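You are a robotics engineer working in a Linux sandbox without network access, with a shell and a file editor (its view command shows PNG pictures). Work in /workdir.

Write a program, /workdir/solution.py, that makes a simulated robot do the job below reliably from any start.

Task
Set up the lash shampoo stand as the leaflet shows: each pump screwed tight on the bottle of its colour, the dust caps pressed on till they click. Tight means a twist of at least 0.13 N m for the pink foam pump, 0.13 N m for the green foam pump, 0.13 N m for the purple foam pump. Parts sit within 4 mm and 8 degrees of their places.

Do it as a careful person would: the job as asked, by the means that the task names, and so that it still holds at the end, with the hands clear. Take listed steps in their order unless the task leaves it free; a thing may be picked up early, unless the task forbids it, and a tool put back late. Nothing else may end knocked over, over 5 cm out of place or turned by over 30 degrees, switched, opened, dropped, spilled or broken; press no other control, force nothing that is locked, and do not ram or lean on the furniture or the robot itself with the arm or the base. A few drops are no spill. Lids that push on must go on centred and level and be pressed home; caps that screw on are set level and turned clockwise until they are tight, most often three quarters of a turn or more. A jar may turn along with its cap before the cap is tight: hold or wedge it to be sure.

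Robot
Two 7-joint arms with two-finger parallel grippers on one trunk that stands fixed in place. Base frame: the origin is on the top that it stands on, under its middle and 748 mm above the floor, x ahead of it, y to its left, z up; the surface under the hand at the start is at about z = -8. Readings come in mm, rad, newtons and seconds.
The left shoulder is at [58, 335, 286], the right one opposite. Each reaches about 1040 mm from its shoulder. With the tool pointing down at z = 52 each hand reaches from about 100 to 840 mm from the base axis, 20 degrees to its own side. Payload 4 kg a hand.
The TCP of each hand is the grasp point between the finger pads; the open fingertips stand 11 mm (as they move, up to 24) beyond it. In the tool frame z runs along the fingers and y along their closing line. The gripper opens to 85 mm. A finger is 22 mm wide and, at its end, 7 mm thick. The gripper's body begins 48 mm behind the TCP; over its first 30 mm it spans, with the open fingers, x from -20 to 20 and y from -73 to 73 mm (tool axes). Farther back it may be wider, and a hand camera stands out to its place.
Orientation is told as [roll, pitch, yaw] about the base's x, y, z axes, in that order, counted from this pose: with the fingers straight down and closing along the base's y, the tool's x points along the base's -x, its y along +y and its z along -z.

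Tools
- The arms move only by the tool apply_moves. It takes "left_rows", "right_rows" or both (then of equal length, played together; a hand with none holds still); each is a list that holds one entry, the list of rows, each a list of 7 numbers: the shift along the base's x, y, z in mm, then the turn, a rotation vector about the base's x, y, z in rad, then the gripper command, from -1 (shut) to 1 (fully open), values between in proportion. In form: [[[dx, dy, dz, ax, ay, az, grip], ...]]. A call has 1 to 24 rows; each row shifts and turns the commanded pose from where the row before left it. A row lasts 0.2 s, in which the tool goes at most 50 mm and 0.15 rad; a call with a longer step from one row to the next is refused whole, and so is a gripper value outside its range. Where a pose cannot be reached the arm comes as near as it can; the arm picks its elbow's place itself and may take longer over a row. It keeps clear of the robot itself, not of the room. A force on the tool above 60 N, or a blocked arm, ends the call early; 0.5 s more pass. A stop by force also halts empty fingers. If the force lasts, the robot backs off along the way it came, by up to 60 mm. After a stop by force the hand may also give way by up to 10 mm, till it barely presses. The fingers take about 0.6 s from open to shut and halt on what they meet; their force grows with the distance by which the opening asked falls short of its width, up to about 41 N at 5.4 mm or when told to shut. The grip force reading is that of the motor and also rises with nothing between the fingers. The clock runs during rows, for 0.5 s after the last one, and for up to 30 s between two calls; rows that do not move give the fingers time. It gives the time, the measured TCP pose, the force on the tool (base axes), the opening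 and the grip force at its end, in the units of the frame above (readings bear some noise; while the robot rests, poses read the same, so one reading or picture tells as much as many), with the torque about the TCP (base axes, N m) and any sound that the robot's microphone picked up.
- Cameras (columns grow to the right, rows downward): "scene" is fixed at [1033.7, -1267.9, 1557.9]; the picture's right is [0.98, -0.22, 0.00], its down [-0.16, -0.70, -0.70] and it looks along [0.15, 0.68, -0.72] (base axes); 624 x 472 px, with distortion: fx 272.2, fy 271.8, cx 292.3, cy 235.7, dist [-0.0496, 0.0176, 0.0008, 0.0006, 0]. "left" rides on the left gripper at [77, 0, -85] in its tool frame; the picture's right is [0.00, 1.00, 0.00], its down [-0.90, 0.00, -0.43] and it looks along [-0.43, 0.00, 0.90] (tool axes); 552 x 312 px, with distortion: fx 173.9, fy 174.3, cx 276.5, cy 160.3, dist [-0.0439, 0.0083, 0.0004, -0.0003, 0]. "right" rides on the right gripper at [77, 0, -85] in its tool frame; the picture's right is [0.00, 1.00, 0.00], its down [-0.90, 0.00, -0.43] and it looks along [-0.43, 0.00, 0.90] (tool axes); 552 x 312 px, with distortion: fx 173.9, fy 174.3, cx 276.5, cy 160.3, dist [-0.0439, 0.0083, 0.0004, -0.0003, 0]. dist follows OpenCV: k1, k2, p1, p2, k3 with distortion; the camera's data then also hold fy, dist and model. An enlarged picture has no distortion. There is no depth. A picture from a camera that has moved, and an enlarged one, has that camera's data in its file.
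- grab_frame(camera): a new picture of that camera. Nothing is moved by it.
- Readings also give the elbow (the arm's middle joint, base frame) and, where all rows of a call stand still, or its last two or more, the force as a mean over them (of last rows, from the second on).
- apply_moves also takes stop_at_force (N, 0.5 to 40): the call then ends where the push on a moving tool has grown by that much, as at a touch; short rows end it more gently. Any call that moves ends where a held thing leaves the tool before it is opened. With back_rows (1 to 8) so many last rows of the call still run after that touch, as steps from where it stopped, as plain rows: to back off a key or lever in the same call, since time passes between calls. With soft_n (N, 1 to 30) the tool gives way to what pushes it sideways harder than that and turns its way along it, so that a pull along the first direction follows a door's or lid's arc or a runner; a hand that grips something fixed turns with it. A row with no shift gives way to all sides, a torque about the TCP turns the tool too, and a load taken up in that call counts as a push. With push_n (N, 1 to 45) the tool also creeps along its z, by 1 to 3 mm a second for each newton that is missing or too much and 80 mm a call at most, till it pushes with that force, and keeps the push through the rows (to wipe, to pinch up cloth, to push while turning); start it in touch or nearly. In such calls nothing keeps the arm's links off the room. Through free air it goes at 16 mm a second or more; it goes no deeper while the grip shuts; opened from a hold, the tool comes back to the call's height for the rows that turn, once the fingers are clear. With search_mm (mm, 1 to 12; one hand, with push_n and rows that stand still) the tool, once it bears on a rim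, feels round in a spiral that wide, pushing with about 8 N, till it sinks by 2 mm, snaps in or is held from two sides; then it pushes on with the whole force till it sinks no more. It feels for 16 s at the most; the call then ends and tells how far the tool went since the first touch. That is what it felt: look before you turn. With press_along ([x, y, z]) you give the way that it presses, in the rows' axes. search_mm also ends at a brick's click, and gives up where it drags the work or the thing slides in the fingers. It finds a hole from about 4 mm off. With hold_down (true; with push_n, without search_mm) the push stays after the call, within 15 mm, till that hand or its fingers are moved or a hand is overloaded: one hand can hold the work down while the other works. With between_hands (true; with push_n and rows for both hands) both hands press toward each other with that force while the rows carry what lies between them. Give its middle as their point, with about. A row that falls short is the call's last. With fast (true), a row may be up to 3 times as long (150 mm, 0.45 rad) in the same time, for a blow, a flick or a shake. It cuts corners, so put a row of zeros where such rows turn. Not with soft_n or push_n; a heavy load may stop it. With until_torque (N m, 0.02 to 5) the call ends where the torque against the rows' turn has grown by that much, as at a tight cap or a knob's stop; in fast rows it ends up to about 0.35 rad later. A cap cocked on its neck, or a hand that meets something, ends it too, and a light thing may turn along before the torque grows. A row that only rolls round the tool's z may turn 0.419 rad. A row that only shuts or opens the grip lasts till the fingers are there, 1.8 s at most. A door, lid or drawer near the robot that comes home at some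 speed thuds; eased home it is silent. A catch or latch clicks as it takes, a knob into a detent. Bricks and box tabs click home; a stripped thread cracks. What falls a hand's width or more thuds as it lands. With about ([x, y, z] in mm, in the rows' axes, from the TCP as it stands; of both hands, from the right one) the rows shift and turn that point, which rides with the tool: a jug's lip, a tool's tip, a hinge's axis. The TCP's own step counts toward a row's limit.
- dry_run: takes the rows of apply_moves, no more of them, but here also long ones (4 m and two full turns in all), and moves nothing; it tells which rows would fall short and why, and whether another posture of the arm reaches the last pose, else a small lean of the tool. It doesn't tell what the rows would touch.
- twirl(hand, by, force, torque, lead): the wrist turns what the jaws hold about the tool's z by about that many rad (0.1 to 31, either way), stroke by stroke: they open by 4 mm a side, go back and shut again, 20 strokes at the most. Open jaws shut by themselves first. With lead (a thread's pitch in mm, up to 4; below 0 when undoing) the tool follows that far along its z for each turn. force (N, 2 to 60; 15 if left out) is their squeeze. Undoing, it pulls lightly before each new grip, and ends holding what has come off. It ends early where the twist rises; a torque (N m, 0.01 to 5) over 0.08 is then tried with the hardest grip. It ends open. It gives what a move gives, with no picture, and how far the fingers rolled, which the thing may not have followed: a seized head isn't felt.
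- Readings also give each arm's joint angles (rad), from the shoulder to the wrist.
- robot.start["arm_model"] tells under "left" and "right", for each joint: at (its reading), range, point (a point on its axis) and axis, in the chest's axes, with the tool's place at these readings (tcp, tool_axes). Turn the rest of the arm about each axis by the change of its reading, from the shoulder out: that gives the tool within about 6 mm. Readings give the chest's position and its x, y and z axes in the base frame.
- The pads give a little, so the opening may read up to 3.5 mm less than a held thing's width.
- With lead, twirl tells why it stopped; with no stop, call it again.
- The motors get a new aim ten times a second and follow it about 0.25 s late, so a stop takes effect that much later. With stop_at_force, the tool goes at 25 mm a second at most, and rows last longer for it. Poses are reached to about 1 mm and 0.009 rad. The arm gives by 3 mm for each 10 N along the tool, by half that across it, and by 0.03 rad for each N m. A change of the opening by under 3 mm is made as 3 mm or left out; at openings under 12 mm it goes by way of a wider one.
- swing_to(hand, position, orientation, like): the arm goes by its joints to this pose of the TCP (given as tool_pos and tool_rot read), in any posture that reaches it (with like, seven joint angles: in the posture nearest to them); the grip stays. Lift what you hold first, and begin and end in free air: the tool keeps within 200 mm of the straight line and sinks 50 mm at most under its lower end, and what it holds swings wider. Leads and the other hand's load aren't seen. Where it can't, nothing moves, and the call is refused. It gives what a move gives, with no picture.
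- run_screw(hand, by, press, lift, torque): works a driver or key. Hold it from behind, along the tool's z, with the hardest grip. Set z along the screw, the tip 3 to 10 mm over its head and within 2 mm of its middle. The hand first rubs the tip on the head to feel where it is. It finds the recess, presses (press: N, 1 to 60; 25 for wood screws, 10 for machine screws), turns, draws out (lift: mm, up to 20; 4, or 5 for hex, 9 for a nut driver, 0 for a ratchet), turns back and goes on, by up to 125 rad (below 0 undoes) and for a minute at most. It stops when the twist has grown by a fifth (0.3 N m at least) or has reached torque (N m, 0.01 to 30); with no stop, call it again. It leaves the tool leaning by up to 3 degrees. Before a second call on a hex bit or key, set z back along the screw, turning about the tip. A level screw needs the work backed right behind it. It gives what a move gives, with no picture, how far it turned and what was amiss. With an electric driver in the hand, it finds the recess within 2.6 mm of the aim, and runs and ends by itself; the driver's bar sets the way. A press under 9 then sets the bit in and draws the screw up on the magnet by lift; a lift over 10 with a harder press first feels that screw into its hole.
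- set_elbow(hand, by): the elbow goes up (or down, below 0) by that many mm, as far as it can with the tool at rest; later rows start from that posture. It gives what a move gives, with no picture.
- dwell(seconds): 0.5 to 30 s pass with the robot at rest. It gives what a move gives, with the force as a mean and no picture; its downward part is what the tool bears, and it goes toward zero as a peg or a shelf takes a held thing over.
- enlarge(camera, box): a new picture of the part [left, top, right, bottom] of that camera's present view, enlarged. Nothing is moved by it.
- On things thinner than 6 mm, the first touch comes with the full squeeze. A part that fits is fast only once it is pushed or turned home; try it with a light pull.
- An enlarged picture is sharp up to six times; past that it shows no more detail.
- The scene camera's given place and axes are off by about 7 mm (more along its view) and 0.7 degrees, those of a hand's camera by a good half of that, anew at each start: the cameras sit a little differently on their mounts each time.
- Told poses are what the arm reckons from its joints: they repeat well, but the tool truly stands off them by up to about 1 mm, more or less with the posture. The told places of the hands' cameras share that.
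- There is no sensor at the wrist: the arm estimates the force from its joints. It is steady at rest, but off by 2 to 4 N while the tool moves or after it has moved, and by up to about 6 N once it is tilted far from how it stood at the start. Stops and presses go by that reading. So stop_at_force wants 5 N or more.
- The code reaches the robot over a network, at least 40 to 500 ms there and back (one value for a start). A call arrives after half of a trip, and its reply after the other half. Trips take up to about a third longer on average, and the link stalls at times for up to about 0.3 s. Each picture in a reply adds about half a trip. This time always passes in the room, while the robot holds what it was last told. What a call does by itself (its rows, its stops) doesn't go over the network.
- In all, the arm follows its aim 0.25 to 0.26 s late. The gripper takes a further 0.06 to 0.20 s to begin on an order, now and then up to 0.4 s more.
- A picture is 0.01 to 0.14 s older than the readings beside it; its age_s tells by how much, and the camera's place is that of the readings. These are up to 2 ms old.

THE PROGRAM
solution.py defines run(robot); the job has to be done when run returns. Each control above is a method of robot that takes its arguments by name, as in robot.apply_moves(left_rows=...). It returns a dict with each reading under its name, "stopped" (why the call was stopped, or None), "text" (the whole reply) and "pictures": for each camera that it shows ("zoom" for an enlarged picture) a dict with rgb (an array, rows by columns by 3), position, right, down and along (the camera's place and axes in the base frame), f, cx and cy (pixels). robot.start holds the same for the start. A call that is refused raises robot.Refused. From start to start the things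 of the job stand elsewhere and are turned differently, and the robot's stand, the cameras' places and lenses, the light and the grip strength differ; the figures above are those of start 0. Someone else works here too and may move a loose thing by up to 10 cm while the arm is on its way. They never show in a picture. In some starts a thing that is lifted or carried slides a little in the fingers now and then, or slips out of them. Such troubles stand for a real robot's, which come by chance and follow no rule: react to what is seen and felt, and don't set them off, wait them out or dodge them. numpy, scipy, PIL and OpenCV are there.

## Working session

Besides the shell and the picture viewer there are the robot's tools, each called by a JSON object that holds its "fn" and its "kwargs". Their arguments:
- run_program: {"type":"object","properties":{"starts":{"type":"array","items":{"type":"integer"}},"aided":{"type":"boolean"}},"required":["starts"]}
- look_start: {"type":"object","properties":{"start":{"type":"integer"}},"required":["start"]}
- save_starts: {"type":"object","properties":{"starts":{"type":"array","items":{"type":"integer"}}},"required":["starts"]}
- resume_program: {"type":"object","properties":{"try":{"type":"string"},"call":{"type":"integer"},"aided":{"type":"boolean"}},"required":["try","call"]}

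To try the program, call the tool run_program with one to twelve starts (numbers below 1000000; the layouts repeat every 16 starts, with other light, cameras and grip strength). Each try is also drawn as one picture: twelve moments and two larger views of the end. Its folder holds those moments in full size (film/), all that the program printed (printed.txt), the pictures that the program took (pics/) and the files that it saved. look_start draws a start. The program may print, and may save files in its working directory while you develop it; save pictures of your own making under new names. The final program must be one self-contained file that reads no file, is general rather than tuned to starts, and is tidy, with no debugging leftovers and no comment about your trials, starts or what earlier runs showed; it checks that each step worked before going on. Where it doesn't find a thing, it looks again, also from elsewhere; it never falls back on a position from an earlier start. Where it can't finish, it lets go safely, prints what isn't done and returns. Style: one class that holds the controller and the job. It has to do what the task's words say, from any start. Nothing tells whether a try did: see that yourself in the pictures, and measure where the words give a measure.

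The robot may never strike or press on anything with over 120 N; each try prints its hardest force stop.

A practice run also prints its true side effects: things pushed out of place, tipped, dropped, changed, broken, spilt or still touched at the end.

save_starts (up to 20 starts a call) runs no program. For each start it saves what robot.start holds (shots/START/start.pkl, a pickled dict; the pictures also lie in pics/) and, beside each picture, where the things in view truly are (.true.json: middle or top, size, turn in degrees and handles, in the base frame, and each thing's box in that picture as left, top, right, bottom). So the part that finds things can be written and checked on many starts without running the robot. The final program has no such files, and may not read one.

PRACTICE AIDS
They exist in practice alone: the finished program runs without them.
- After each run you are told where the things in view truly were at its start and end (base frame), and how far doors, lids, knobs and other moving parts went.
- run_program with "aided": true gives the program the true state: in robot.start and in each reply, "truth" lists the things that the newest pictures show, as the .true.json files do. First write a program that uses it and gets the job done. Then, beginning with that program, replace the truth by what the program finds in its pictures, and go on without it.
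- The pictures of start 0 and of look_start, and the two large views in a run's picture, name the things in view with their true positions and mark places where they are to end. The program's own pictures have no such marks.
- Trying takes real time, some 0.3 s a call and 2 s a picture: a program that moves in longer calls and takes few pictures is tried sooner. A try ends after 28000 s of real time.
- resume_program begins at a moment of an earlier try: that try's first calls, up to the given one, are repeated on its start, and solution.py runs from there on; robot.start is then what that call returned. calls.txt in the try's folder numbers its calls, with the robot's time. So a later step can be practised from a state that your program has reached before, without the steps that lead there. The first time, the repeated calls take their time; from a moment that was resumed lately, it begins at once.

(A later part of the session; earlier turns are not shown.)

```bash
cd /workdir && cat > tmp/l.sh <<'E'
#!/bin/bash
# l.sh run from to [width]
awk -v a=$2 -v b=$3 '{ if (match($0,/^\[[0-9]+/)) n=substr($0,2,RLENGTH-1)+0; if (n>=a && n<=b) print }' /workdir/runs/$1/log.txt | sed -E 's/^\[([0-9]+) [0-9]+s cpu[0-9]+\]/\1/; s/\.0([],])/\1/g' | cut -c1-${4:-260}
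E
chmod +x tmp/l.sh; tmp/l.sh 035_start84 987 1073 330; echo; tmp/l.sh 035_start90 1045 1094 330; echo; tmp/l.sh 035_start92 1859 1906 330; echo;  tmp/l.sh 035_start88 1026 1246 330
```

```text
987  FORCED DROP cap [554.4 154.2 166.4] [-0.  0.  1.]
Setback: the cap slipped out of the fingers.
989 back_off
990 == install cap
990 locate cap
999  search cap 4 [(0.22, [490, -39, 14], -0.0), (0.18, [745, 182, 11], 0.1), (0.17, [733, 121, 20], 0.0), (0.16, [748, 214, 11], 0.1)] TRUE [([651, 331, 21], 0), ([661, 403, 21], 0), ([549, 149, 122], 0)]
999  search cap 4 [(0.26, [549, 150, 125], 1.0), (0.22, [548, 151, 91], 1.0), (0.21, [524, 88, 92], 1.0), (0.2, [493, 342, 100], 0.0)] TRUE [([651, 331, 21], 0), ([661, 403, 21], 0), ([549, 149, 122], 0)]
1003  recognise cap 4.0 [1001, 1003] True 0.31 col 1.00 std 1.00 [548.8 150.1 125.2] moved [-0.1  0.4  0.6] err [-0.2  1.1 -0.2] tilt 0/0 yaw -119.0
1003 press_home cap
1006  stand moved 1.3 score 0.31 err [ 0.5  0.6 -0.9] tilt 0/0 yaw -111.0
1010     ! ['stopped in row 4 (left hand): F'] [549.3, 150.8, 162.7] [0, -0.5, 1.5]
1011     ! ['stopped in row 2 (left hand): F'] [549.9, 150.9, 162.4] [-0.2, -0.1, 3.3]
1012     ! ['heard: snap'] [553.4, 149.1, 160.3] [-7, 3, 44.3]
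1014     ! ['stopped in row 2 (left hand): the held thing left the tool'] [550.1, 151.5, 210.1] [1, -1.1, 0.7]
1014 == install cap
1014 locate cap
1019  recognise cap 4.0 [1017, 1019] True 0.28 col 1.00 std 1.00 [651.1 331.2  22.7] moved [2.1 0.6 0.4] err [ 0.1  0.2 -1.7] tilt 0/0 yaw 57.0
1019 grasp left st21 sl0 side1 d10 c2.7 [ 0.  0. 45.]
1023 confirm 0.22 moved [-0.4  0.2 -0.1] err [-0.3  0.5 -1.7] tilt 0/0 yaw 57.0
1029 jaws 30.5 34.0 18.8
1031 hold slid 1.8 scores 0.08 0.15 w 34.0 err [ 0.6  1.5 -2. ] tilt 1/0 yaw 57.0
1031 carry left
1033  FORCED DROP cap [584.2 161.9 196.9] [0. 0. 1.]
1034     ! ['heard: thud'] [582.5, 161.6, 208] [-0.2, -1.4, 1.4]
Setback: the cap slipped out of the fingers.
1035 back_off
1036 == install cap
1036 locate cap
1045  search cap 4 [(0.2, [738, 92, 8], 0.1), (0.15, [760, 315, 9], 0.0), (0.14, [723, 0, 18], 0.2), (0.14, [752, 237, 10], 0.1)] TRUE [([743, 389, 15], 90), ([661, 403, 21], 0), ([550, 148, 121], 0)]
1045  search cap 4 [(0.21, [551, 149, 123], 1.0), (0.15, [529, 87, 93], 1.0), (0.14, [449, 14, 41], 0.3), (0.13, [482, 313, 48], 1.0)] TRUE [([743, 389, 15], 90), ([661, 403, 21], 0), ([550, 148, 121], 0)]
1049  recognise cap 4.0 [1047, 1049] True 0.31 col 1.00 std 1.00 [549.9 149.5 124.4] moved [-0.7  0.2  1. ] err [-0.2  1.6  0. ] tilt 3/0 yaw -119.0
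1050 stand moved 1.0 score 0.54 err [-0.3  0.3 -0.9] tilt 0/0 yaw -111.0
1050 grasp left st21 sl0 side1 d10 c3.5 [ 0.6 -1.  45. ]
1054 confirm 0.29 moved [ 0.4 -0.8 -0.5] err [ 0.2  0.9 -0.4] tilt 3/0 yaw -119.0
1058 jaws 30.5 34.9 23.5
1060 hold slid 1.1 scores 0.18 0.20 w 34.9 err [ 0.5  0.2 -1.6] tilt 3/1 yaw -118.0
1060 carry left
1065  hold slid 1.9 scores 0.11 0.15 w 34.9 err [ 0.8 -0.8  0.7] tilt 0/1 yaw -128.0
1073  stand moved 32.8 score 0.02 err [ 0.4  0.1 -0.9] tilt 0/0 yaw -116.0

1045  FORCED DROP cap [645.5 -36.2 174.1] [ 0. -0.  1.]
1046     ! ['heard: thud'] [644.9, -37.5, 185.2] [1.2, -2.4, 1.3]
Setback: the cap slipped out of the fingers.
1047 back_off
1048 == install cap
1048 locate cap
1059  search cap 4 [(0.2, [710, -104, 15], 0.0), (0.17, [817, -41, 16], -0.2), (0.15, [598, -54, 17], 1.0), (0.13, [772, -215, 14], -0.0)] TRUE [([806, 126, 22], 0), ([706, -106, 16], 90), ([772, 58, 22], 0)]
1059  search cap 4 [(0.22, [562, -19, 93], 1.0), (0.21, [436, -76, 98], 1.0), (0.16, [497, -47, 97], 1.0), (0.14, [462, -44, 110], 1.0)] TRUE [([806, 126, 22], 0), ([706, -106, 16], 90), ([772, 58, 22], 0)]
1066  recognise cap 4.0 [1061, 1066] True 0.23 col 1.00 std 1.00 [562.2 -19.2  94.6] moved [ 0.4 -0.6  1.6] err [-143.7   86.8   75.2] tilt 2/90 yaw -61.0
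1066 grasp left st21 sl0 side1 d10 c4.0 [-0.9  0.3 45. ]
1075 confirm 0.17 moved [-0.3 -1.   0. ] err [-144.    85.7   75.2] tilt 3/90 yaw -61.0
1081 jaws 30.5 36.5 32.7
1083 hold slid 1.3 scores 0.07 0.17 w 36.5 err [-144.6   86.2  120.7] tilt 1/90 yaw -61.0
1083 carry left
1086  hold slid 1.8 scores 0.04 0.17 w 36.5 err [-272.2   29.2  146.8] tilt 1/90 yaw -61.0
1094  stand moved 60.4 score 0.04 err [ 1.9 -4.1 -0.7] tilt 0/0 yaw 33.0

1859  FORCED DROP cap [587.7  31.8 150.2] [0. 0. 1.]
1860     ! ['heard: thud'] [583.3, 33.5, 158.8] [1.8, -5.3, -1.3]
Setback: the cap slipped out of the fingers.
1861 back_off
1862 == install cap
1862 locate cap
1872  search cap 4 [(0.25, [697, -44, 13], 0.0), (0.19, [546, -126, 10], 0.1), (0.17, [614, -238, 8], 0.0), (0.16, [653, -208, 7], 0.0)] TRUE [([524, -105, 118], 0), ([508, -37, 118], 0), ([695, -46, 12], 90)]
1872  search cap 4 [(0.33, [523, -106, 121], 1.0), (0.25, [508, -37, 122], 1.0), (0.21, [493, 31, 90], 1.0), (0.19, [515, -122, 40], -0.1)] TRUE [([524, -105, 118], 0), ([508, -37, 118], 0), ([695, -46, 12], 90)]
1877  recognise cap 4.0 [1875, 1877] True 0.30 col 1.00 std 1.00 [ 523.7 -105.3  121.3] moved [ 0.3  0.4 -0.2] err [-0.3 -0.3 -0.1] tilt 0/0 yaw 159.0
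1877 grasp right st21 sl0 side1 d10 c3.5 [ 0.  0. 45.]
1885 confirm 0.25 moved [0.2 0.4 0.1] err [-0.1  0.2  0. ] tilt 0/0 yaw 159.0
1891 jaws 30.5 34.6 24.0
1893 hold slid 0.8 scores 0.15 0.18 w 34.6 err [ 0.6 -0.1 -0.8] tilt 0/0 yaw 159.0
1893 carry right
1898  hold slid 0.5 scores 0.04 0.17 w 33.9 err [-1.   0.4 -1.6] tilt 2/16 yaw 175.0
1906  stand moved 78.0 score 0.04 err [-0.2  0.7  0.2] tilt 0/0 yaw 107.0

1026   recognise purple pump 4.0 [1024, 1026] True 0.37 col 1.00 std 1.00 [406.8  85.   80.5] moved [ 0.3  0.8 -0.2] err [ 0.8 -0.   0. ] tilt 0/0 yaw 10.0
1026 == install cap
1026 locate cap
1030  recognise cap 4.0 [1028, 1030] True 0.30 col 1.00 std 1.00 [623.5  24.7  10. ] moved [ 1.6  0.  -2.9] err [ 1.9  0.9 -2.4] tilt 7/0 yaw 139.0
1030 grasp left st21 sl12 side1 d10 c3.2 [-2.4 -1.7 44.9]
1034 confirm 0.16 moved [0.3 0.2 0.2] err [ 2.2  1.1 -2.2] tilt 7/0 yaw 139.0
Setback: the cap is no longer where it was.
1034 back_off
1035 == install cap
1035 locate cap
1040  recognise cap 4.0 [1038, 1040] True 0.42 col 1.00 std 1.00 [736.7 170.7  17.3] moved [ 0.3  0.4 -0.7] err [ 0.7 -0.3 -1.1] tilt 0/0 yaw -17.0
1040  recognise cap 2.0 [1038, 1040] False 0.02 col 1.00 std 1.00 [620.2 125.8  18. ] moved [-3.6  0.4 -0.2] err [ -1.8 101.8   5.6] tilt 0/0 yaw 139.0
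1040 locate cap
1044  recognise cap 4.0 [1042, 1044] False 0.03 col 1.00 std 1.00 [623.6 113.8  14.1] moved [ -0.2 -11.6  -4. ] err [ 1.6 89.8  1.7] tilt 0/0 yaw 139.0
1044  search cap 2 [(0.11, [570, 158, 9], -0.0), (0.1, [649, 94, 9], 0.0), (0.09, [618, 121, 12], 0.0), (0.07, [593, 94, 9], -0.0)] TRUE [([652, 343, 15], 89), ([622, 24, 9], 0), ([736, 171, 15], 0)]
1044  recognise cap 2.0 [1042, 1044] False 0.11 col 1.00 std 1.00 [569.7 159.1   8.6] moved [-0.7  0.7 -0.4] err [-54.9 137.2  -0. ] tilt 97/0 yaw 139.0
1054  search cap 4 [(0.42, [622, 24, 12], 1.0), (0.16, [650, -67, 6], -0.2), (0.15, [366, 46, 14], -0.3), (0.14, [506, 218, 9], 0.1)] TRUE [([652, 343, 15], 89), ([622, 24, 9], 0), ([736, 171, 15], 0)]
1058  recognise cap 4.0 [1056, 1058] True 0.35 col 1.00 std 1.00 [622.4  23.6  12.9] moved [ 0.2 -0.1  1. ] err [ 0.3 -0.4  0.5] tilt 2/0 yaw 139.0
1058 grasp left st21 sl12 side1 d10 c3.0 [ 0.  0. 45.]
1062 confirm 0.33 moved [-0.3 -0.1  0.1] err [ 0.4 -0.4 -1. ] tilt 0/0 yaw -17.0
1066 jaws 30.5 34.0 32.0
1068 hold slid 0.7 scores 0.13 0.15 w 34.0 err [-0.1 -0.7 -0.2] tilt 0/1 yaw -17.0
1068 carry left
1072  hold slid 0.7 scores 0.17 0.19 w 34.0 err [-0.4 -0.5 -0.4] tilt 1/0 yaw -27.0
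1073  stand moved 1.0 score 0.48 err [-0.7  0.  -0.3] tilt 0/0 yaw 104.0
1073 insert left
1075     ! ['stopped in row 7 (left hand): F'] [436.7, -48.5, 129.1] [0.5, -1.6, 1.9]
1076     ! ['stopped in row 2 (left hand): F'] [437.8, -48.6, 129.2] [-0.7, -1.2, 2.6]
1077     ! ['stopped in row 2 (left hand): F'] [437.8, -48.6, 129.2] [-0.5, -0.7, 4.3]
1077 let_go left
1080 locate cap
1085  recognise cap 4.0 [1083, 1085] True 0.31 col 1.00 std 1.00 [440.  -47.4 119. ] moved [-0.2  0.3 -0.2] err [-0.   0.6 -0.4] tilt 0/0 yaw -27.0
1085 press_home cap
1088  stand moved 0.3 score 0.47 err [-0.4  0.  -0.3] tilt 0/0 yaw 104.0
1092     ! ['stopped in row 4 (left hand): F'] [439.5, -47.9, 157] [0.4, -1.8, 3.1]
1093     ! ['stopped in row 2 (left hand): F'] [439.7, -48.1, 157] [-0.8, -0.4, 2.3]
1094     ! ['heard: snap'] [441.7, -50.2, 155.5] [-4.9, 5.8, 45.6]
1096 == install cap
1096 locate cap
1101  recognise cap 4.0 [1099, 1101] True 0.29 col 1.00 std 1.00 [621.3  24.4  12.5] moved [-1.1  0.8 -0.3] err [-0.7  0.4  0.1] tilt 0/0 yaw 139.0
1101 grasp left st21 sl0 side1 d10 c3.6 [ 0.  0. 45.]
1105 confirm 0.29 moved [ 0.3 -0.7 -0.2] err [-0.4 -0.3 -0.1] tilt 0/0 yaw 139.0
1111 jaws 30.5 34.7 32.1
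1113 hold slid 0.9 scores 0.07 0.20 w 34.7 err [-0.7 -0.6  1.1] tilt 0/0 yaw 139.0
1113 carry left
1114  FORCED DROP cap [624.2  24.  113.8] [0. 0. 1.]
1115     ! ['heard: thud'] [624.8, 23.8, 123.3] [-0.5, -1.3, 0.6]
Setback: the cap slipped out of the fingers.
1116 back_off
1117 == install cap
1117 locate cap
1128  search cap 4 [(0.33, [526, 153, 12], 1.0), (0.18, [745, 20, 8], 0.1), (0.16, [578, -156, 7], 0.0), (0.1, [716, 44, 6], 0.2)] TRUE [([652, 343, 15], 89), ([526, 153, 9], 0), ([441, -49, 114], 0)]
1130     posture off [0, 0, -0, -0, 0.19, 0, -0.19] [-0.7  0.9 -1.   2.1 -0.4  0.   1.6]
1134  recognise cap 4.0 [1132, 1134] True 0.32 col 1.00 std 1.00 [526.  152.7  12. ] moved [-0.  -0.3  0.4] err [ 0.  -0.3 -0.4] tilt 0/0 yaw 141.0
1134 grasp left st21 sl0 side1 d10 c3.4 [ 0.  0. 45.]
1138 confirm 0.29 moved [-0.  -0.4 -0.2] err [ 0.  -0.7 -0.5] tilt 0/0 yaw 141.0
1144 jaws 30.5 34.5 36.8
1146 hold slid 1.4 scores 0.20 0.20 w 34.5 err [-0.8 -0.3  0.8] tilt 1/0 yaw 141.0
1146 carry left
1150  hold slid 1.8 scores 0.16 0.19 w 34.5 err [-1.4  0.2  2.6] tilt 1/2 yaw 136.0
1151  stand moved 0.5 score 0.37 err [-0.2 -0.3 -0.3] tilt 0/0 yaw 104.0
1151 insert left
1155     ! ['stopped in row 6 (left hand): F'] [424.2, 18.5, 133.7] [-0.5, -2.1, 3]
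1156     ! ['stopped in row 2 (left hand): F'] [424.6, 18, 134.1] [0.1, -0.7, 3.5]
1158  hold slid 1.4 scores 0.13 0.16 w 34.5 err [-1.5 -1.4  2.2] tilt 0/2 yaw 136.0
1159  stand moved 0.3 score 0.36 err [-0.3 -0.6 -0.3] tilt 0/0 yaw 104.0
1163     ! ['stopped in row 3 (left hand): F'] [426.6, 18.6, 135.2] [0.8, -2.3, 2.7]
1164     ! ['stopped in row 2 (left hand): F'] [427, 18.4, 135.3] [0.5, 0, 2]
1169     ! ['stopped in row 3 (left hand): F'] [424.9, 19.7, 133.8] [-0.1, -2.6, 2.5]
1170     ! ['stopped in row 2 (left hand): F'] [425.1, 20.2, 134] [-1.1, -1.8, 2]
1175     ! ['heard: snap', 'stopped in row 3 (left hand): F'] [424.6, 20.6, 128.8] [0.8, -0.3, 2.2]
1176     ! ['stopped in row 2 (left hand): F'] [424.3, 20.4, 128.7] [0.9, 0.9, 2.2]
1176 let_go left
1179 locate cap
1184  recognise cap 4.0 [1182, 1184] True 0.26 col 1.00 std 1.00 [422.3  18.2 118.4] moved [-0.  -0.5 -2. ] err [0.3 0.2 1. ] tilt 0/0 yaw 136.0
1184 == install cap
1184 locate cap
1188  recognise cap 4.0 [1186, 1188] False 0.02 col 1.00 std 1.00 [621.9  19.1   9.4] moved [-1.6 -5.6 -0.6] err [ 180.9   68.1 -108. ] tilt 0/0 yaw -27.0
1188  search cap 2 [(0.18, [654, -9, 10], 0.0), (0.05, [675, 59, 16], 1.0), (0.03, [632, 49, 12], 1.0), (0.03, [606, 71, 12], 1.0)] TRUE [([652, 343, 15], 89), ([422, 18, 114], 0), ([441, -49, 114], 0)]
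1188  recognise cap 2.0 [1186, 1188] False 0.18 col 1.00 std 1.00 [654.2  -9.4   9.6] moved [-0.2 -0.6 -0.5] err [ 215.6   42.  -104.6] tilt 85/0 yaw -27.0
1197  search cap 4 [(0.16, [513, 216, 8], -0.0), (0.16, [820, 103, -1], 0.0), (0.15, [492, -237, 1], -0.2), (0.15, [772, 53, 0], 0.0)] TRUE [([652, 343, 15], 89), ([422, 18, 114], 0), ([441, -49, 114], 0)]
1197  search cap 4 [(0.21, [424, 19, 120], 1.0), (0.19, [439, -20, 120], 0.2), (0.16, [391, 58, 41], -0.1), (0.16, [402, 19, 95], 1.0)] TRUE [([652, 343, 15], 89), ([422, 18, 114], 0), ([441, -49, 114], 0)]
1201  recognise cap 4.0 [1199, 1201] True 0.31 col 1.00 std 1.00 [422.3  18.4 118.3] moved [-1.6 -0.3 -1.9] err [0.3 0.4 0.9] tilt 0/0 yaw 136.0
1202 stand moved 0.4 score 0.50 err [-0.1 -0.2 -0.3] tilt 0/0 yaw 104.0
1202 grasp left st21 sl0 side1 d10 c3.5 [ 0.  0. 45.]
1206 confirm 0.19 moved [ 0.1  0.  -0. ] err [0.4 0.4 0.8] tilt 0/0 yaw 136.0
1212 jaws 30.5 34.0 26.0
1214 hold slid 1.4 scores 0.21 0.26 w 34.0 err [ 1.  -1.4  1.8] tilt 1/0 yaw 136.0
1214 carry left
1219  hold slid 1.1 scores 0.15 0.19 w 34.0 err [ 1.6 -0.7  1.8] tilt 1/5 yaw 144.0
1226  FORCED DROP cap [430.3  29.8 192.7] [ 0.3 -0.2  0.9]
Setback: the cap slipped out of the fingers.
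1228 back_off
1229 == install cap
1229 locate cap
1241  search cap 4 [(0.19, [434, 135, 9], 0.0), (0.16, [570, -151, 5], 0.1), (0.15, [534, -190, 4], 0.1), (0.15, [328, 130, 2], 0.1)] TRUE [([652, 343, 15], 89), ([426, 3, 121], 24), ([430, -35, 116], 7)]
1241  search cap 4 [(0.24, [312, 158, 95], -0.1), (0.21, [430, -36, 119], 1.0), (0.18, [399, 111, 87], 1.0), (0.14, [396, 117, 88], 0.2)] TRUE [([652, 343, 15], 89), ([426, 3, 121], 24), ([430, -35, 116], 7)]
1245  recognise cap 4.0 [1243, 1245] False 0.10 col 1.00 std 1.00 [317.6 161.6  92.6] moved [ 6.   3.8 -2.1] err [-110.9  160.8  -28.4] tilt 91/24 yaw 154.0
1245  search cap 2 [(0.27, [310, 156, 14], 0.2), (0.14, [356, 211, 14], 1.0), (0.12, [348, 123, 10], 0.1), (0.08, [362, 202, 15], -0.0)] TRUE [([652, 343, 15], 89), ([426, 3, 121], 24), ([430, -35, 116], 7)]
1245  recognise cap 2.0 [1243, 1245] True 0.27 col 1.00 std 0.81 [309.5 155.5  13.6] moved [-0.1 -0.1  0. ] err [-113.8  154.5 -108. ] tilt 80/24 yaw 154.0
1245 nudge cap
Setback: found no way to grip the cap.
1245 back_off
1246 == install cap
1246 locate cap
```

```bash
cd /workdir && tmp/l.sh 035_start82 302 440 210 | grep -v "F'\]"; tmp/l.sh 035_start82 720 745 330
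```

```text
302 == install green bottle
302 locate green bottle
316  search green bottle 4 [(0.42, [160, -310, 19], 0.0)] TRUE [([169, -311, 19], 90)]
322  recognise green bottle 4.0 [318, 322] True 0.45 col 1.00 std 1.00 [ 160.  -309.8   18.7] moved [ 0.  -0.3  0.1] err [ 0.4 -0.3 -0.4] tilt 89/90 yaw 81.0
322 grasp left st62 sl25 side-1 d16 c3.8 [ 0.  0. 85.]
326    REFUSED swing_to [148.6 -90.7 360.5] [ 1.5  0.5 -0.9  2.2 -1.6 -1.9 -0.1] it found no way there; nothing moved
326    no way left [-38.  109.5 359.5] [  88.  -294.5   51.3]
326 grasp left st62 sl45 side1 d16 c4.6 [ 0.  0. 85.]
328    posture off [-1.54, 0.77, 3.14, 0.05, 2.12, 3.54, 0.11] [ 3.  -1.7 -1.1  2.2 -2.6 -2.   1.8]
331    REFUSED swing_to [  56.1 -280.2  389.7] [ 1.7  0.8 -0.6  0.8  1.2  1.8  1.2] it found no way there; nothing moved
331    no way left [  20.4 -170.7  390.1] [ 103.6 -294.    72.6]
331 grasp left st62 sl45 side-1 d16 c4.7 [ 0.  0. 85.]
332    REFUSED swing_to [  62.1 -236.   231.5] [ 1.1  0.8 -0.8  1.2  0.4  1.3 -0.1] it found no way there; nothing moved
332    no way left [  20.4 -170.7  390.1] [ 102.5 -301.    73. ]
332 grasp left st62 sl45 side1 d16 c6.3 [ 0.  0. 85.]
333    REFUSED swing_to [  61.6 -239.5  231.3] [ 1.1  0.8 -0.8  1.2  0.4  1.3  1.6] it found no way there; nothing moved
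333    no way left [  20.4 -170.7  390.1] [ 101.4 -307.9   72.6]
333 grasp left st62 sl45 side-1 d16 c6.5 [ 0.  0. 85.]
335    REFUSED swing_to [  77.  -248.5  177.5] [ 1.1  0.7 -0.8  2.2 -0.8 -0.9  0.3] it found no way there; nothing moved
335    no way left [  55.  -225.   283.1] [ 104.6 -287.2   71.2]
335 grasp left st62 sl65 side-1 d16 c6.5 [ 0.  0. 85.]
336    REFUSED swing_to [  77.6 -251.   282.7] [ 0.4  1.  -1.3  1.7 -0.1  0.5  0.7] it found no way there; nothing moved
336    no way left [  55.  -225.   283.1] [ 124.  -304.3   88. ]
336 grasp left st62 sl65 side1 d16 c6.5 [ 0.  0. 85.]
337    REFUSED swing_to [  77.6 -251.   282.7] [ 0.4  1.  -1.3  1.7 -0.1  0.5  1.8] it found no way there; nothing moved
337    no way left [  55.  -225.   283.1] [ 124.  -304.3   88. ]
337 grasp left st62 sl65 side1 d16 c7.7 [ 0.  0. 85.]
338    REFUSED swing_to [  90.6 -255.6  184.1] [ 0.5  1.1 -1.2  1.5  0.3  0.7  1.5] it found no way there; nothing moved
338    no way left [  55.  -225.   283.1] [ 126.7 -286.7   85.6]
338 grasp left st62 sl65 side-1 d16 c7.8 [ 0.  0. 85.]
339    REFUSED swing_to [  90.6 -255.5  184.1] [ 0.8  0.8 -1.2  1.9 -1.6 -0.7  1.4] it found no way there; nothing moved
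339    no way left [  55.  -225.   283.1] [ 126.7 -286.7   85.6]
339 grasp left st62 sl90 side1 d16 c2.1 [ 0.  0. 85.]
340    REFUSED swing_to [ 105.9 -261.9  188.4] [ 0.5  1.  -1.1  1.7 -0.   0.5  1.8] it found no way there; nothing moved
340    no way left [  55.  -225.   283.1] [ 157.3 -299.4   94.1]
340 grasp left st62 sl90 side-1 d16 c2.3 [ 0.  0. 85.]
341    REFUSED swing_to [ 105.1 -266.8  188.7] [ 0.5  1.1 -1.1  1.6 -0.1  0.6  0.3] it found no way there; nothing moved
341    no way left [  55.  -225.   283.1] [ 155.8 -309.2   94.8]
341 grasp left st62 sl66 side-1 d16 c2.7 [ 0.  0. 85.]
342    REFUSED swing_to [  78.  -251.1  282.7] [ 0.4  1.  -1.3  1.7 -0.1  0.5  0.7] it found no way there; nothing moved
342    no way left [  55.  -225.   283.1] [ 125.2 -304.5   88.5]
342 grasp left st62 sl66 side1 d16 c2.7 [ 0.  0. 85.]
343    REFUSED swing_to [  78.  -251.1  282.7] [ 0.4  1.  -1.3  1.7 -0.1  0.5  1.8] it found no way there; nothing moved
343    no way left [  55.  -225.   283.1] [ 125.2 -304.5   88.5]
343 grasp left st62 sl78 side-1 d16 c3.2 [ 0.  0. 85.]
345    REFUSED swing_to [ 143.1 -287.8   90.7] [ 1.2  0.9 -0.6  1.5  0.9  0.8 -2. ] it found no way there; nothing moved
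345    no way left [  98.4 -256.4  186.9] [ 143.1 -287.8   90.7]
345 grasp left st62 sl66 side1 d16 c3.9 [ 0.  0. 85.]
346    REFUSED swing_to [ 127.9 -286.7   86.1] [ 1.3  0.9 -0.6  1.5  1.2  0.9  0.8] it found no way there; nothing moved
346    no way left [  98.4 -256.4  186.9] [ 127.9 -286.7   86.1]
346 grasp left st62 sl42 side1 d16 c4.0 [ 0.  0. 85.]
347    REFUSED swing_to [  99.8 -275.   186.5] [ 1.1  1.  -0.9  1.   0.6  1.4  0.6] it found no way there; nothing moved
347    no way left [  98.4 -256.4  186.9] [ 100.8 -294.    69.8]
347 grasp left st62 sl42 side-1 d16 c4.1 [ 0.  0. 85.]
348    REFUSED swing_to [  99.3 -278.3  186.5] [ 1.1  1.  -0.9  1.   0.6  1.4 -0.9] it found no way there; nothing moved
348    no way left [  98.4 -256.4  186.9] [  99.8 -300.6   70.2]
348 grasp left st62 sl90 side1 d16 c4.1 [ 0.  0. 85.]
349    REFUSED swing_to [ 126.5 -287.5  140.3] [ 0.9  1.  -0.8  1.1  0.3  1.1  0.9] it found no way there; nothing moved
349    no way left [  98.4 -256.4  186.9] [ 154.3 -319.    94.1]
349 grasp left st62 sl90 side1 d16 c4.7 [ 0.  0. 85.]
353 confirm 0.41 moved [0.2 0.2 0. ] err [ 0.6 -0.2 -0.3] tilt 90/90 yaw 81.0
359 jaws 30.0 40.0 51.7
363 hold slid 1.2 scores 0.28 0.28 w 40.0 err [ 0.5 -0.2  0.7] tilt 89/90 yaw 81.0
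363 carry left
363 set_down left
365     REFUSED swing_to [ 359.6 -240.4  240.2] [ 0.9  0.9 -0.5  0.6  0.4  1.6 -2. ] it found no way there; nothing moved
365     no way left [ 154.8 -303.1  240.7] [ 359.6 -240.4   88.6]
366     REFUSED swing_to [ 359.5 -199.8  241. ] [ 0.8  0.8 -0.6  0.9  0.4  1.5 -0.9] it found no way there; nothing moved
366     no way left [ 154.8 -303.1  240.7] [ 359.5 -199.8   88.6]
370  hold slid 1.2 scores 0.14 0.18 w 40.0 err [-0.2 -0.1  0.1] tilt 90/90 yaw 89.0
373  let_go left
376 locate green bottle
385  recognise green bottle 4.0 [383, 385] True 0.50 col 1.00 std 1.00 [ 167.7 -245.8   23.2] moved [ 2.8 -5.6 -2.4] err [ 1.1  0.1 -0.7] tilt 85/86 yaw 93.0
385 grasp left st62 sl25 side-1 d6 c2.4 [ 0.  0. 85.]
390    REFUSED swing_to [161.7 -54.  359.8] [ 1.5  0.5 -0.9  2.2 -1.8 -1.9  0.1] it found no way there; nothing moved
390    no way left [-20.7 158.3 349.1] [ 105.7 -245.4   56.9]
390 grasp left st62 sl25 side-1 d11 c2.9 [ 0.  0. 85.]
391    REFUSED swing_to [-54.1  -7.1 252.1] [ 0.4 -0.6 -1.9  2.2 -2.4 -0.7  0.4] it found no way there; nothing moved
391    no way left [-20.7 158.3 349.1] [ 101.3 -237.6   58.4]
391 grasp left st62 sl35 side1 d11 c3.5 [ 0.  0. 85.]
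392    posture off [-0.05, 0.57, 0.52, 0, -0.35, 0.75, 0.45] [ 2.2 -1.6  1.3  2.5 -1.1  0.1  2.2]
395    REFUSED swing_to [  55.1 -245.1  348.9] [ 1.8  0.9 -0.5  0.8  1.2  2.   1.1] it found no way there; nothing moved
395    no way left [  36.  -143.9  348.5] [ 108.5 -245.4   69.5]
395 grasp left st62 sl35 side1 d11 c3.9 [ 0.  0. 85.]
397    REFUSED swing_to [ 108.4 -234.9   68.2] [ 1.7  1.1 -0.5  1.5  1.3  1.4  0.3] it found no way there; nothing moved
397    no way left [  72.2 -189.4  207.6] [ 108.4 -234.9   68.2]
397 grasp left st62 sl25 side-1 d16 c4.0 [ 0.  0. 85.]
401    REFUSED swing_to [  95.5 -275.3  477.1] [ 1.2  0.6 -0.4  2.2  0.  -1.6  0.5] it found no way there; nothing moved
401    no way left [  89.3 -205.7  482.7] [  96.9 -253.7   60.9]
401 grasp left st62 sl45 side-1 d11 c4.2 [ 0.  0. 85.]
404    REFUSED swing_to [ 117.3 -245.5   78.2] [ 1.6  1.1 -0.5  1.3 -2.  -1.4  0.8] it found no way there; nothing moved
404    no way left [ 107.7 -232.4  212.8] [ 117.3 -245.5   78.2]
404 grasp left st62 sl25 side-1 d16 c4.3 [ 0.  0. 85.]
405    REFUSED swing_to [  96.8 -229.3  212.5] [ 1.7  0.9 -0.5  1.5 -1.8 -1.7  0.1] it found no way there; nothing moved
405    no way left [ 107.7 -232.4  212.8] [  96.8 -229.3   57.7]
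405 grasp left st62 sl55 side1 d11 c4.4 [ 0.  0. 85.]
408    REFUSED swing_to [ 127.5 -245.6  212.5] [ 1.4  0.8 -0.6  1.2  0.9  1.5  1.1] it found no way there; nothing moved
408    no way left [ 121.1 -241.   212.9] [ 127.5 -245.6   85.3]
408 grasp left st62 sl45 side-1 d11 c4.7 [ 0.  0. 85.]
412    REFUSED swing_to [ 117.2 -232.5  242.5] [ 1.5  0.7 -0.6  1.4 -2.  -1.4  0.6] it found no way there; nothing moved
412    no way left [ 118.3 -244.9  242.5] [ 117.2 -232.5   76.5]
412 grasp left st62 sl35 side1 d16 c4.7 [ 0.  0. 85.]
414    REFUSED swing_to [ 109.1 -252.7  242.7] [ 1.1  0.7 -0.7  1.2  0.4  1.3  1.3] it found no way there; nothing moved
414    no way left [ 114.  -248.6  243. ] [ 104.5 -256.7   71.3]
414 grasp left st62 sl90 side1 d6 c1.5 [ 0.  0. 85.]
418 confirm 0.42 moved [0.2 0.1 0.1] err [ 1.3  0.1 -0.6] tilt 85/86 yaw 93.0
424 jaws 30.0 39.2 44.0
428 hold slid 2.0 scores 0.11 0.15 w 39.2 err [-0.8 -0.5  1.3] tilt 85/86 yaw 93.0
428 carry left
428 set_down left
431  hold slid 0.4 scores 0.14 0.15 w 39.2 err [-0.6 -0.5  1.8] tilt 90/90 yaw 89.0
434  let_go left
437 locate green bottle
720 hold slid 1.9 scores 0.03 0.22 w 38.4 err [ 5.9  2.4 18.8] tilt 82/89 yaw 93.0
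720 carry left
720 set_down left
727     dry run refused left [ 234.8 -197.8   64.1] left hand would fall short: row 1 (row 1: the arm would meet the robot's body; short by 5.0 mm and 0.0 rad; another posture of the arm reaches the last pose)
727     no way left [ 234.9 -197.6  114. ] [ 234.8 -197.8  114.1]
730  hold slid 23.0 scores 0.06 0.25 w 37.5 err [-1.2 -0.1  1.8] tilt 5/7 yaw -56.0
732  let_go left
735 locate green bottle
736     REFUSED swing_to [ 179.7 -200.2  360. ] [ 1.8  0.9 -0.2  1.4 -1.7 -1.9  0.9] it found no way there; nothing moved
736     no way left [ 179.8 -200.3   62. ] [330. 520. 360.]
737     REFUSED swing_to [ 179.7 -200.2  360. ] [ 1.8  0.9 -0.2  1.4 -1.7 -1.9  0.9] it found no way there; nothing moved
737     no way left [ 179.8 -200.3   62. ] [330. 520. 360.]
738     REFUSED swing_to [ 179.7 -200.2  360. ] [ 1.8  0.9 -0.2  1.4 -1.7 -1.9  0.9] it found no way there; nothing moved
738     no way left [ 179.8 -200.3   62. ] [330. 520. 360.]
Setback: the left arm found no way out to its side.
738 back_off
739     ! ["left hand out of reach, approached as far as the arm can: row 5 (row 5: the arm would meet the robot's body"] [122.7, -200.8, 63.9] [3.8, -2.6, 3.4]
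739 == install green bottle
739 locate green bottle
740     REFUSED swing_to [ 122.2 -207.   385.4] [ 1.9  0.9 -0.2  1.2 -1.7 -2.   0.9] it found no way there; nothing moved
740     no way left [ 122.7 -200.8   63.9] [330. 520. 360.]
741     REFUSED swing_to [ 122.1 -208.6  415.1] [ 1.9  0.8 -0.2  1.2 -1.7 -2.   1. ] it found no way there; nothing moved
741     no way left [ 122.7 -200.8   63.9] [330. 520. 360.]
742     REFUSED swing_to [ 122.2 -207.   385.4] [ 1.9  0.9 -0.2  1.2 -1.7 -2.   0.9] it found no way there; nothing moved
742     no way left [ 122.7 -200.8   63.9] [330. 520. 360.]
Setback: the left arm found no way out to its side.
742 back_off
743     ! ["left hand out of reach, approached as far as the arm can: row 1 (row 1: the arm would meet the robot's body"] [122.7, -200.8, 64] [4, -2.8, 3]
743 == install green bottle
743 locate green bottle
744     REFUSED swing_to [ 122.2 -207.1  385.4] [ 1.9  0.9 -0.2  1.2 -1.7 -2.   1. ] it found no way there; nothing moved
744     no way left [ 122.7 -200.8   64. ] [330. 520. 360.]
745     REFUSED swing_to [ 122.1 -208.7  415.2] [ 1.9  0.8 -0.2  1.2 -1.7 -2.   1. ] it found no way there; nothing moved
745     no way left [ 122.7 -200.8   64. ] [330. 520. 360.]
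```

```bash
cd /workdir && tmp/l.sh 035_start92 405 437 260; grep -c "posture off" runs/035*/log.txt; grep -c REFUSED runs/035*/log.txt; grep -c "dry run refused" runs/035*/log.txt;  grep -c "no way" runs/035*/log.txt; grep -c blocked runs/03[45]*/log.txt
```

```text
406  recognise purple pump 4.0 [403, 406] False 0.02 col 0.71 std 1.00 [725.7 320.2   9.9] moved [-4.6 -0.6 -4.3] err [ -4.2 -37.9  -6.2] tilt 74/90 yaw 95.0
406  search purple pump 2 [(0.44, [729, 356, 14], -0.0)] TRUE [([741, 358, 13], 90)]
406  recognise purple pump 2.0 [403, 406] True 0.44 col 1.00 std 1.00 [728.8 356.5  13.7] moved [0. 0. 0.] err [-0.7 -0.5  0.7] tilt 90/90 yaw 95.0
406  recognise pink pump 2.0 [403, 406] True 0.47 col 1.00 std 1.00 [695.6 267.1  19.7] moved [ 0.2 -0.4 -0.5] err [ 0.2 -1.   0.7] tilt 90/90 yaw -133.0
406  recognise green pump 2.0 [403, 406] True 0.44 col 1.00 std 1.00 [829.8 336.   17.4] moved [-0.3  0.1 -0.1] err [-0.2 -0.5 -0.4] tilt 106/106 yaw -89.0
406 grasp left st77 sl78 side-1 d16 c7.1 [ 0.  0. 85.]
411 confirm 0.48 moved [ 0.6 -0.2  0.1] err [ 0.5 -0.8 -0.3] tilt 106/106 yaw -89.0
417 jaws 27.0 36.8 42.5
421 hold slid 0.5 scores 0.31 0.32 w 36.8 err [ 0.1 -0.1  0.3] tilt 106/105 yaw -89.0
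421 carry left
426  hold slid 1.0 scores 0.23 0.24 w 36.8 err [0.1 0.4 0.9] tilt 0/1 yaw 99.0
434  stand moved 0.9 score 0.00 err [ 0.1 -0.2  0.2] tilt 0/0 yaw 103.0
434 insert left
435     ! ['stopped in row 9 (left hand): the force on the tool passed its limit at 60 N (the readings are from after the stop)'] [506.6, -8, 193.6] [0.9, -2, 3.3]
436     ! ['stopped in row 2 (left hand): the arm was blocked (forearm on something outside)'] [505.5, -16.1, 197.1] [1.5, 0.4, -10.2]
437     ! ['stopped in row 1 (left hand): the arm was blocked (forearm on something outside)'] [510, -17.4, 212.7] [0.4, -0.3, 6.9]
runs/035_start80/log.txt:18
runs/035_start81/log.txt:2
runs/035_start82/log.txt:5
runs/035_start84/log.txt:4
runs/035_start86/log.txt:23
runs/035_start88/log.txt:3
runs/035_start90/log.txt:2
runs/035_start92/log.txt:11
runs/035_start94/log.txt:4
runs/035_start80/log.txt:0
runs/035_start81/log.txt:1
runs/035_start82/log.txt:104
runs/035_start84/log.txt:4
runs/035_start86/log.txt:0
runs/035_start88/log.txt:0
runs/035_start90/log.txt:5
runs/035_start92/log.txt:4
runs/035_start94/log.txt:4
runs/035_start80/log.txt:0
runs/035_start81/log.txt:0
runs/035_start82/log.txt:5
runs/035_start84/log.txt:0
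runs/035_start86/log.txt:0
runs/035_start88/log.txt:0
runs/035_start90/log.txt:0
runs/035_start92/log.txt:0
runs/035_start94/log.txt:0
runs/035_start80/log.txt:0
runs/035_start81/log.txt:2
runs/035_start82/log.txt:222
runs/035_start84/log.txt:8
runs/035_start86/log.txt:0
runs/035_start88/log.txt:7
runs/035_start90/log.txt:10
runs/035_start92/log.txt:9
runs/035_start94/log.txt:8
runs/034_start65/log.txt:0
runs/034_start66/log.txt:0
runs/034_start67/log.txt:0
runs/034_start68/log.txt:0
runs/034_start69/log.txt:0
runs/034_start71/log.txt:0
runs/034_start72/log.txt:0
runs/034_start73/log.txt:0
runs/034_start79/log.txt:0
runs/035_start80/log.txt:0
runs/035_start81/log.txt:0
runs/035_start82/log.txt:0
runs/035_start84/log.txt:0
runs/035_start86/log.txt:0
runs/035_start88/log.txt:0
runs/035_start90/log.txt:0
runs/035_start92/log.txt:75
runs/035_start94/log.txt:7
```

```bash
cd /workdir && grep -n -B8 -m1 blocked runs/035_start94/log.txt | cut -c1-230; grep -h "posture off" runs/035*/log.txt | sed -E 's/.*posture off //; s/\].*//; s/\[//' | awk -F, '{m=0; for(i=1;i<=4;i++){v=$i<0?-$i:$i; if(v>m)m=v}; if (m>0.25) print}' | sort | uniq -c | sort -rn | head -20; python3 -c "
import cv2
a=cv2.imread('/workdir/runs/035_start82/film.png'); print(a.shape)
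import glob; print(sorted(glob.glob('/workdir/runs/035_start82/film/*')))"
```

```text
258-[944 1561s cpu119] carry left
259-[949 1577s cpu119]  hold slid 1.4 scores 0.09 0.15 w 33.9 err [ 0.5 -1.   0.6] tilt 1/179 yaw -50.0
260-[958 1596s cpu120]  stand moved 1.1 score 0.14 err [ 0.6 -0.7  0. ] tilt 0/0 yaw -48.0
261-[958 1596s cpu120] insert left
262-[962 1605s cpu120]     ! ['stopped in row 3 (left hand): F'] [424.6, -9.0, 153.5] [-1.9, 1.4, -2.2]
263-[963 1606s cpu120]     ! ['stopped in row 2 (left hand): F'] [424.7, -9.1, 153.5] [-1.2, 0.1, -2.3]
264-[965 1607s cpu120]  hold slid 1.3 scores 0.19 0.19 w 33.9 err [0.5 0.1 0. ] tilt 0/179 yaw 93.0
265-[975 1626s cpu121]  stand moved 0.1 score 0.10 err [ 0.6 -0.8  0. ] tilt 0/0 yaw -48.0
266:[976 1630s cpu121]     ! ['stopped in row 16 (left hand): the arm was blocked (hand on something outside)'] [403.4, -28.3, 187.4] [-1.0, -0.6, -3.0]
      1 -1.54, 0.77, 3.14, 0.05, 2.12, 3.54, 0.11
      1 -0.05, 0.57, 0.52, 0.0, -0.35, 0.75, 0.45
      1 -0.03, 0.53, 0.48, -0.0, -0.27, 0.71, 0.37
(1000, 1280, 3)
['/workdir/runs/035_start82/film/00_0s.png', '/workdir/runs/035_start82/film/01_44s.png', '/workdir/runs/035_start82/film/02_81s.png', '/workdir/runs/035_start82/film/03_144s.png', '/workdir/runs/035_start82/film/04_232s.png', '/workdir/runs/035_start82/film/05_368s.png', '/workdir/runs/035_start82/film/06_509s.png', '/workdir/runs/035_start82/film/07_759s.png', '/workdir/runs/035_start82/film/08_892s.png', '/workdir/runs/035_start82/film/09_1105s.png', '/workdir/runs/035_start82/film/10_1296s.png', '/workdir/runs/035_start82/film/11_1600s.png']
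```

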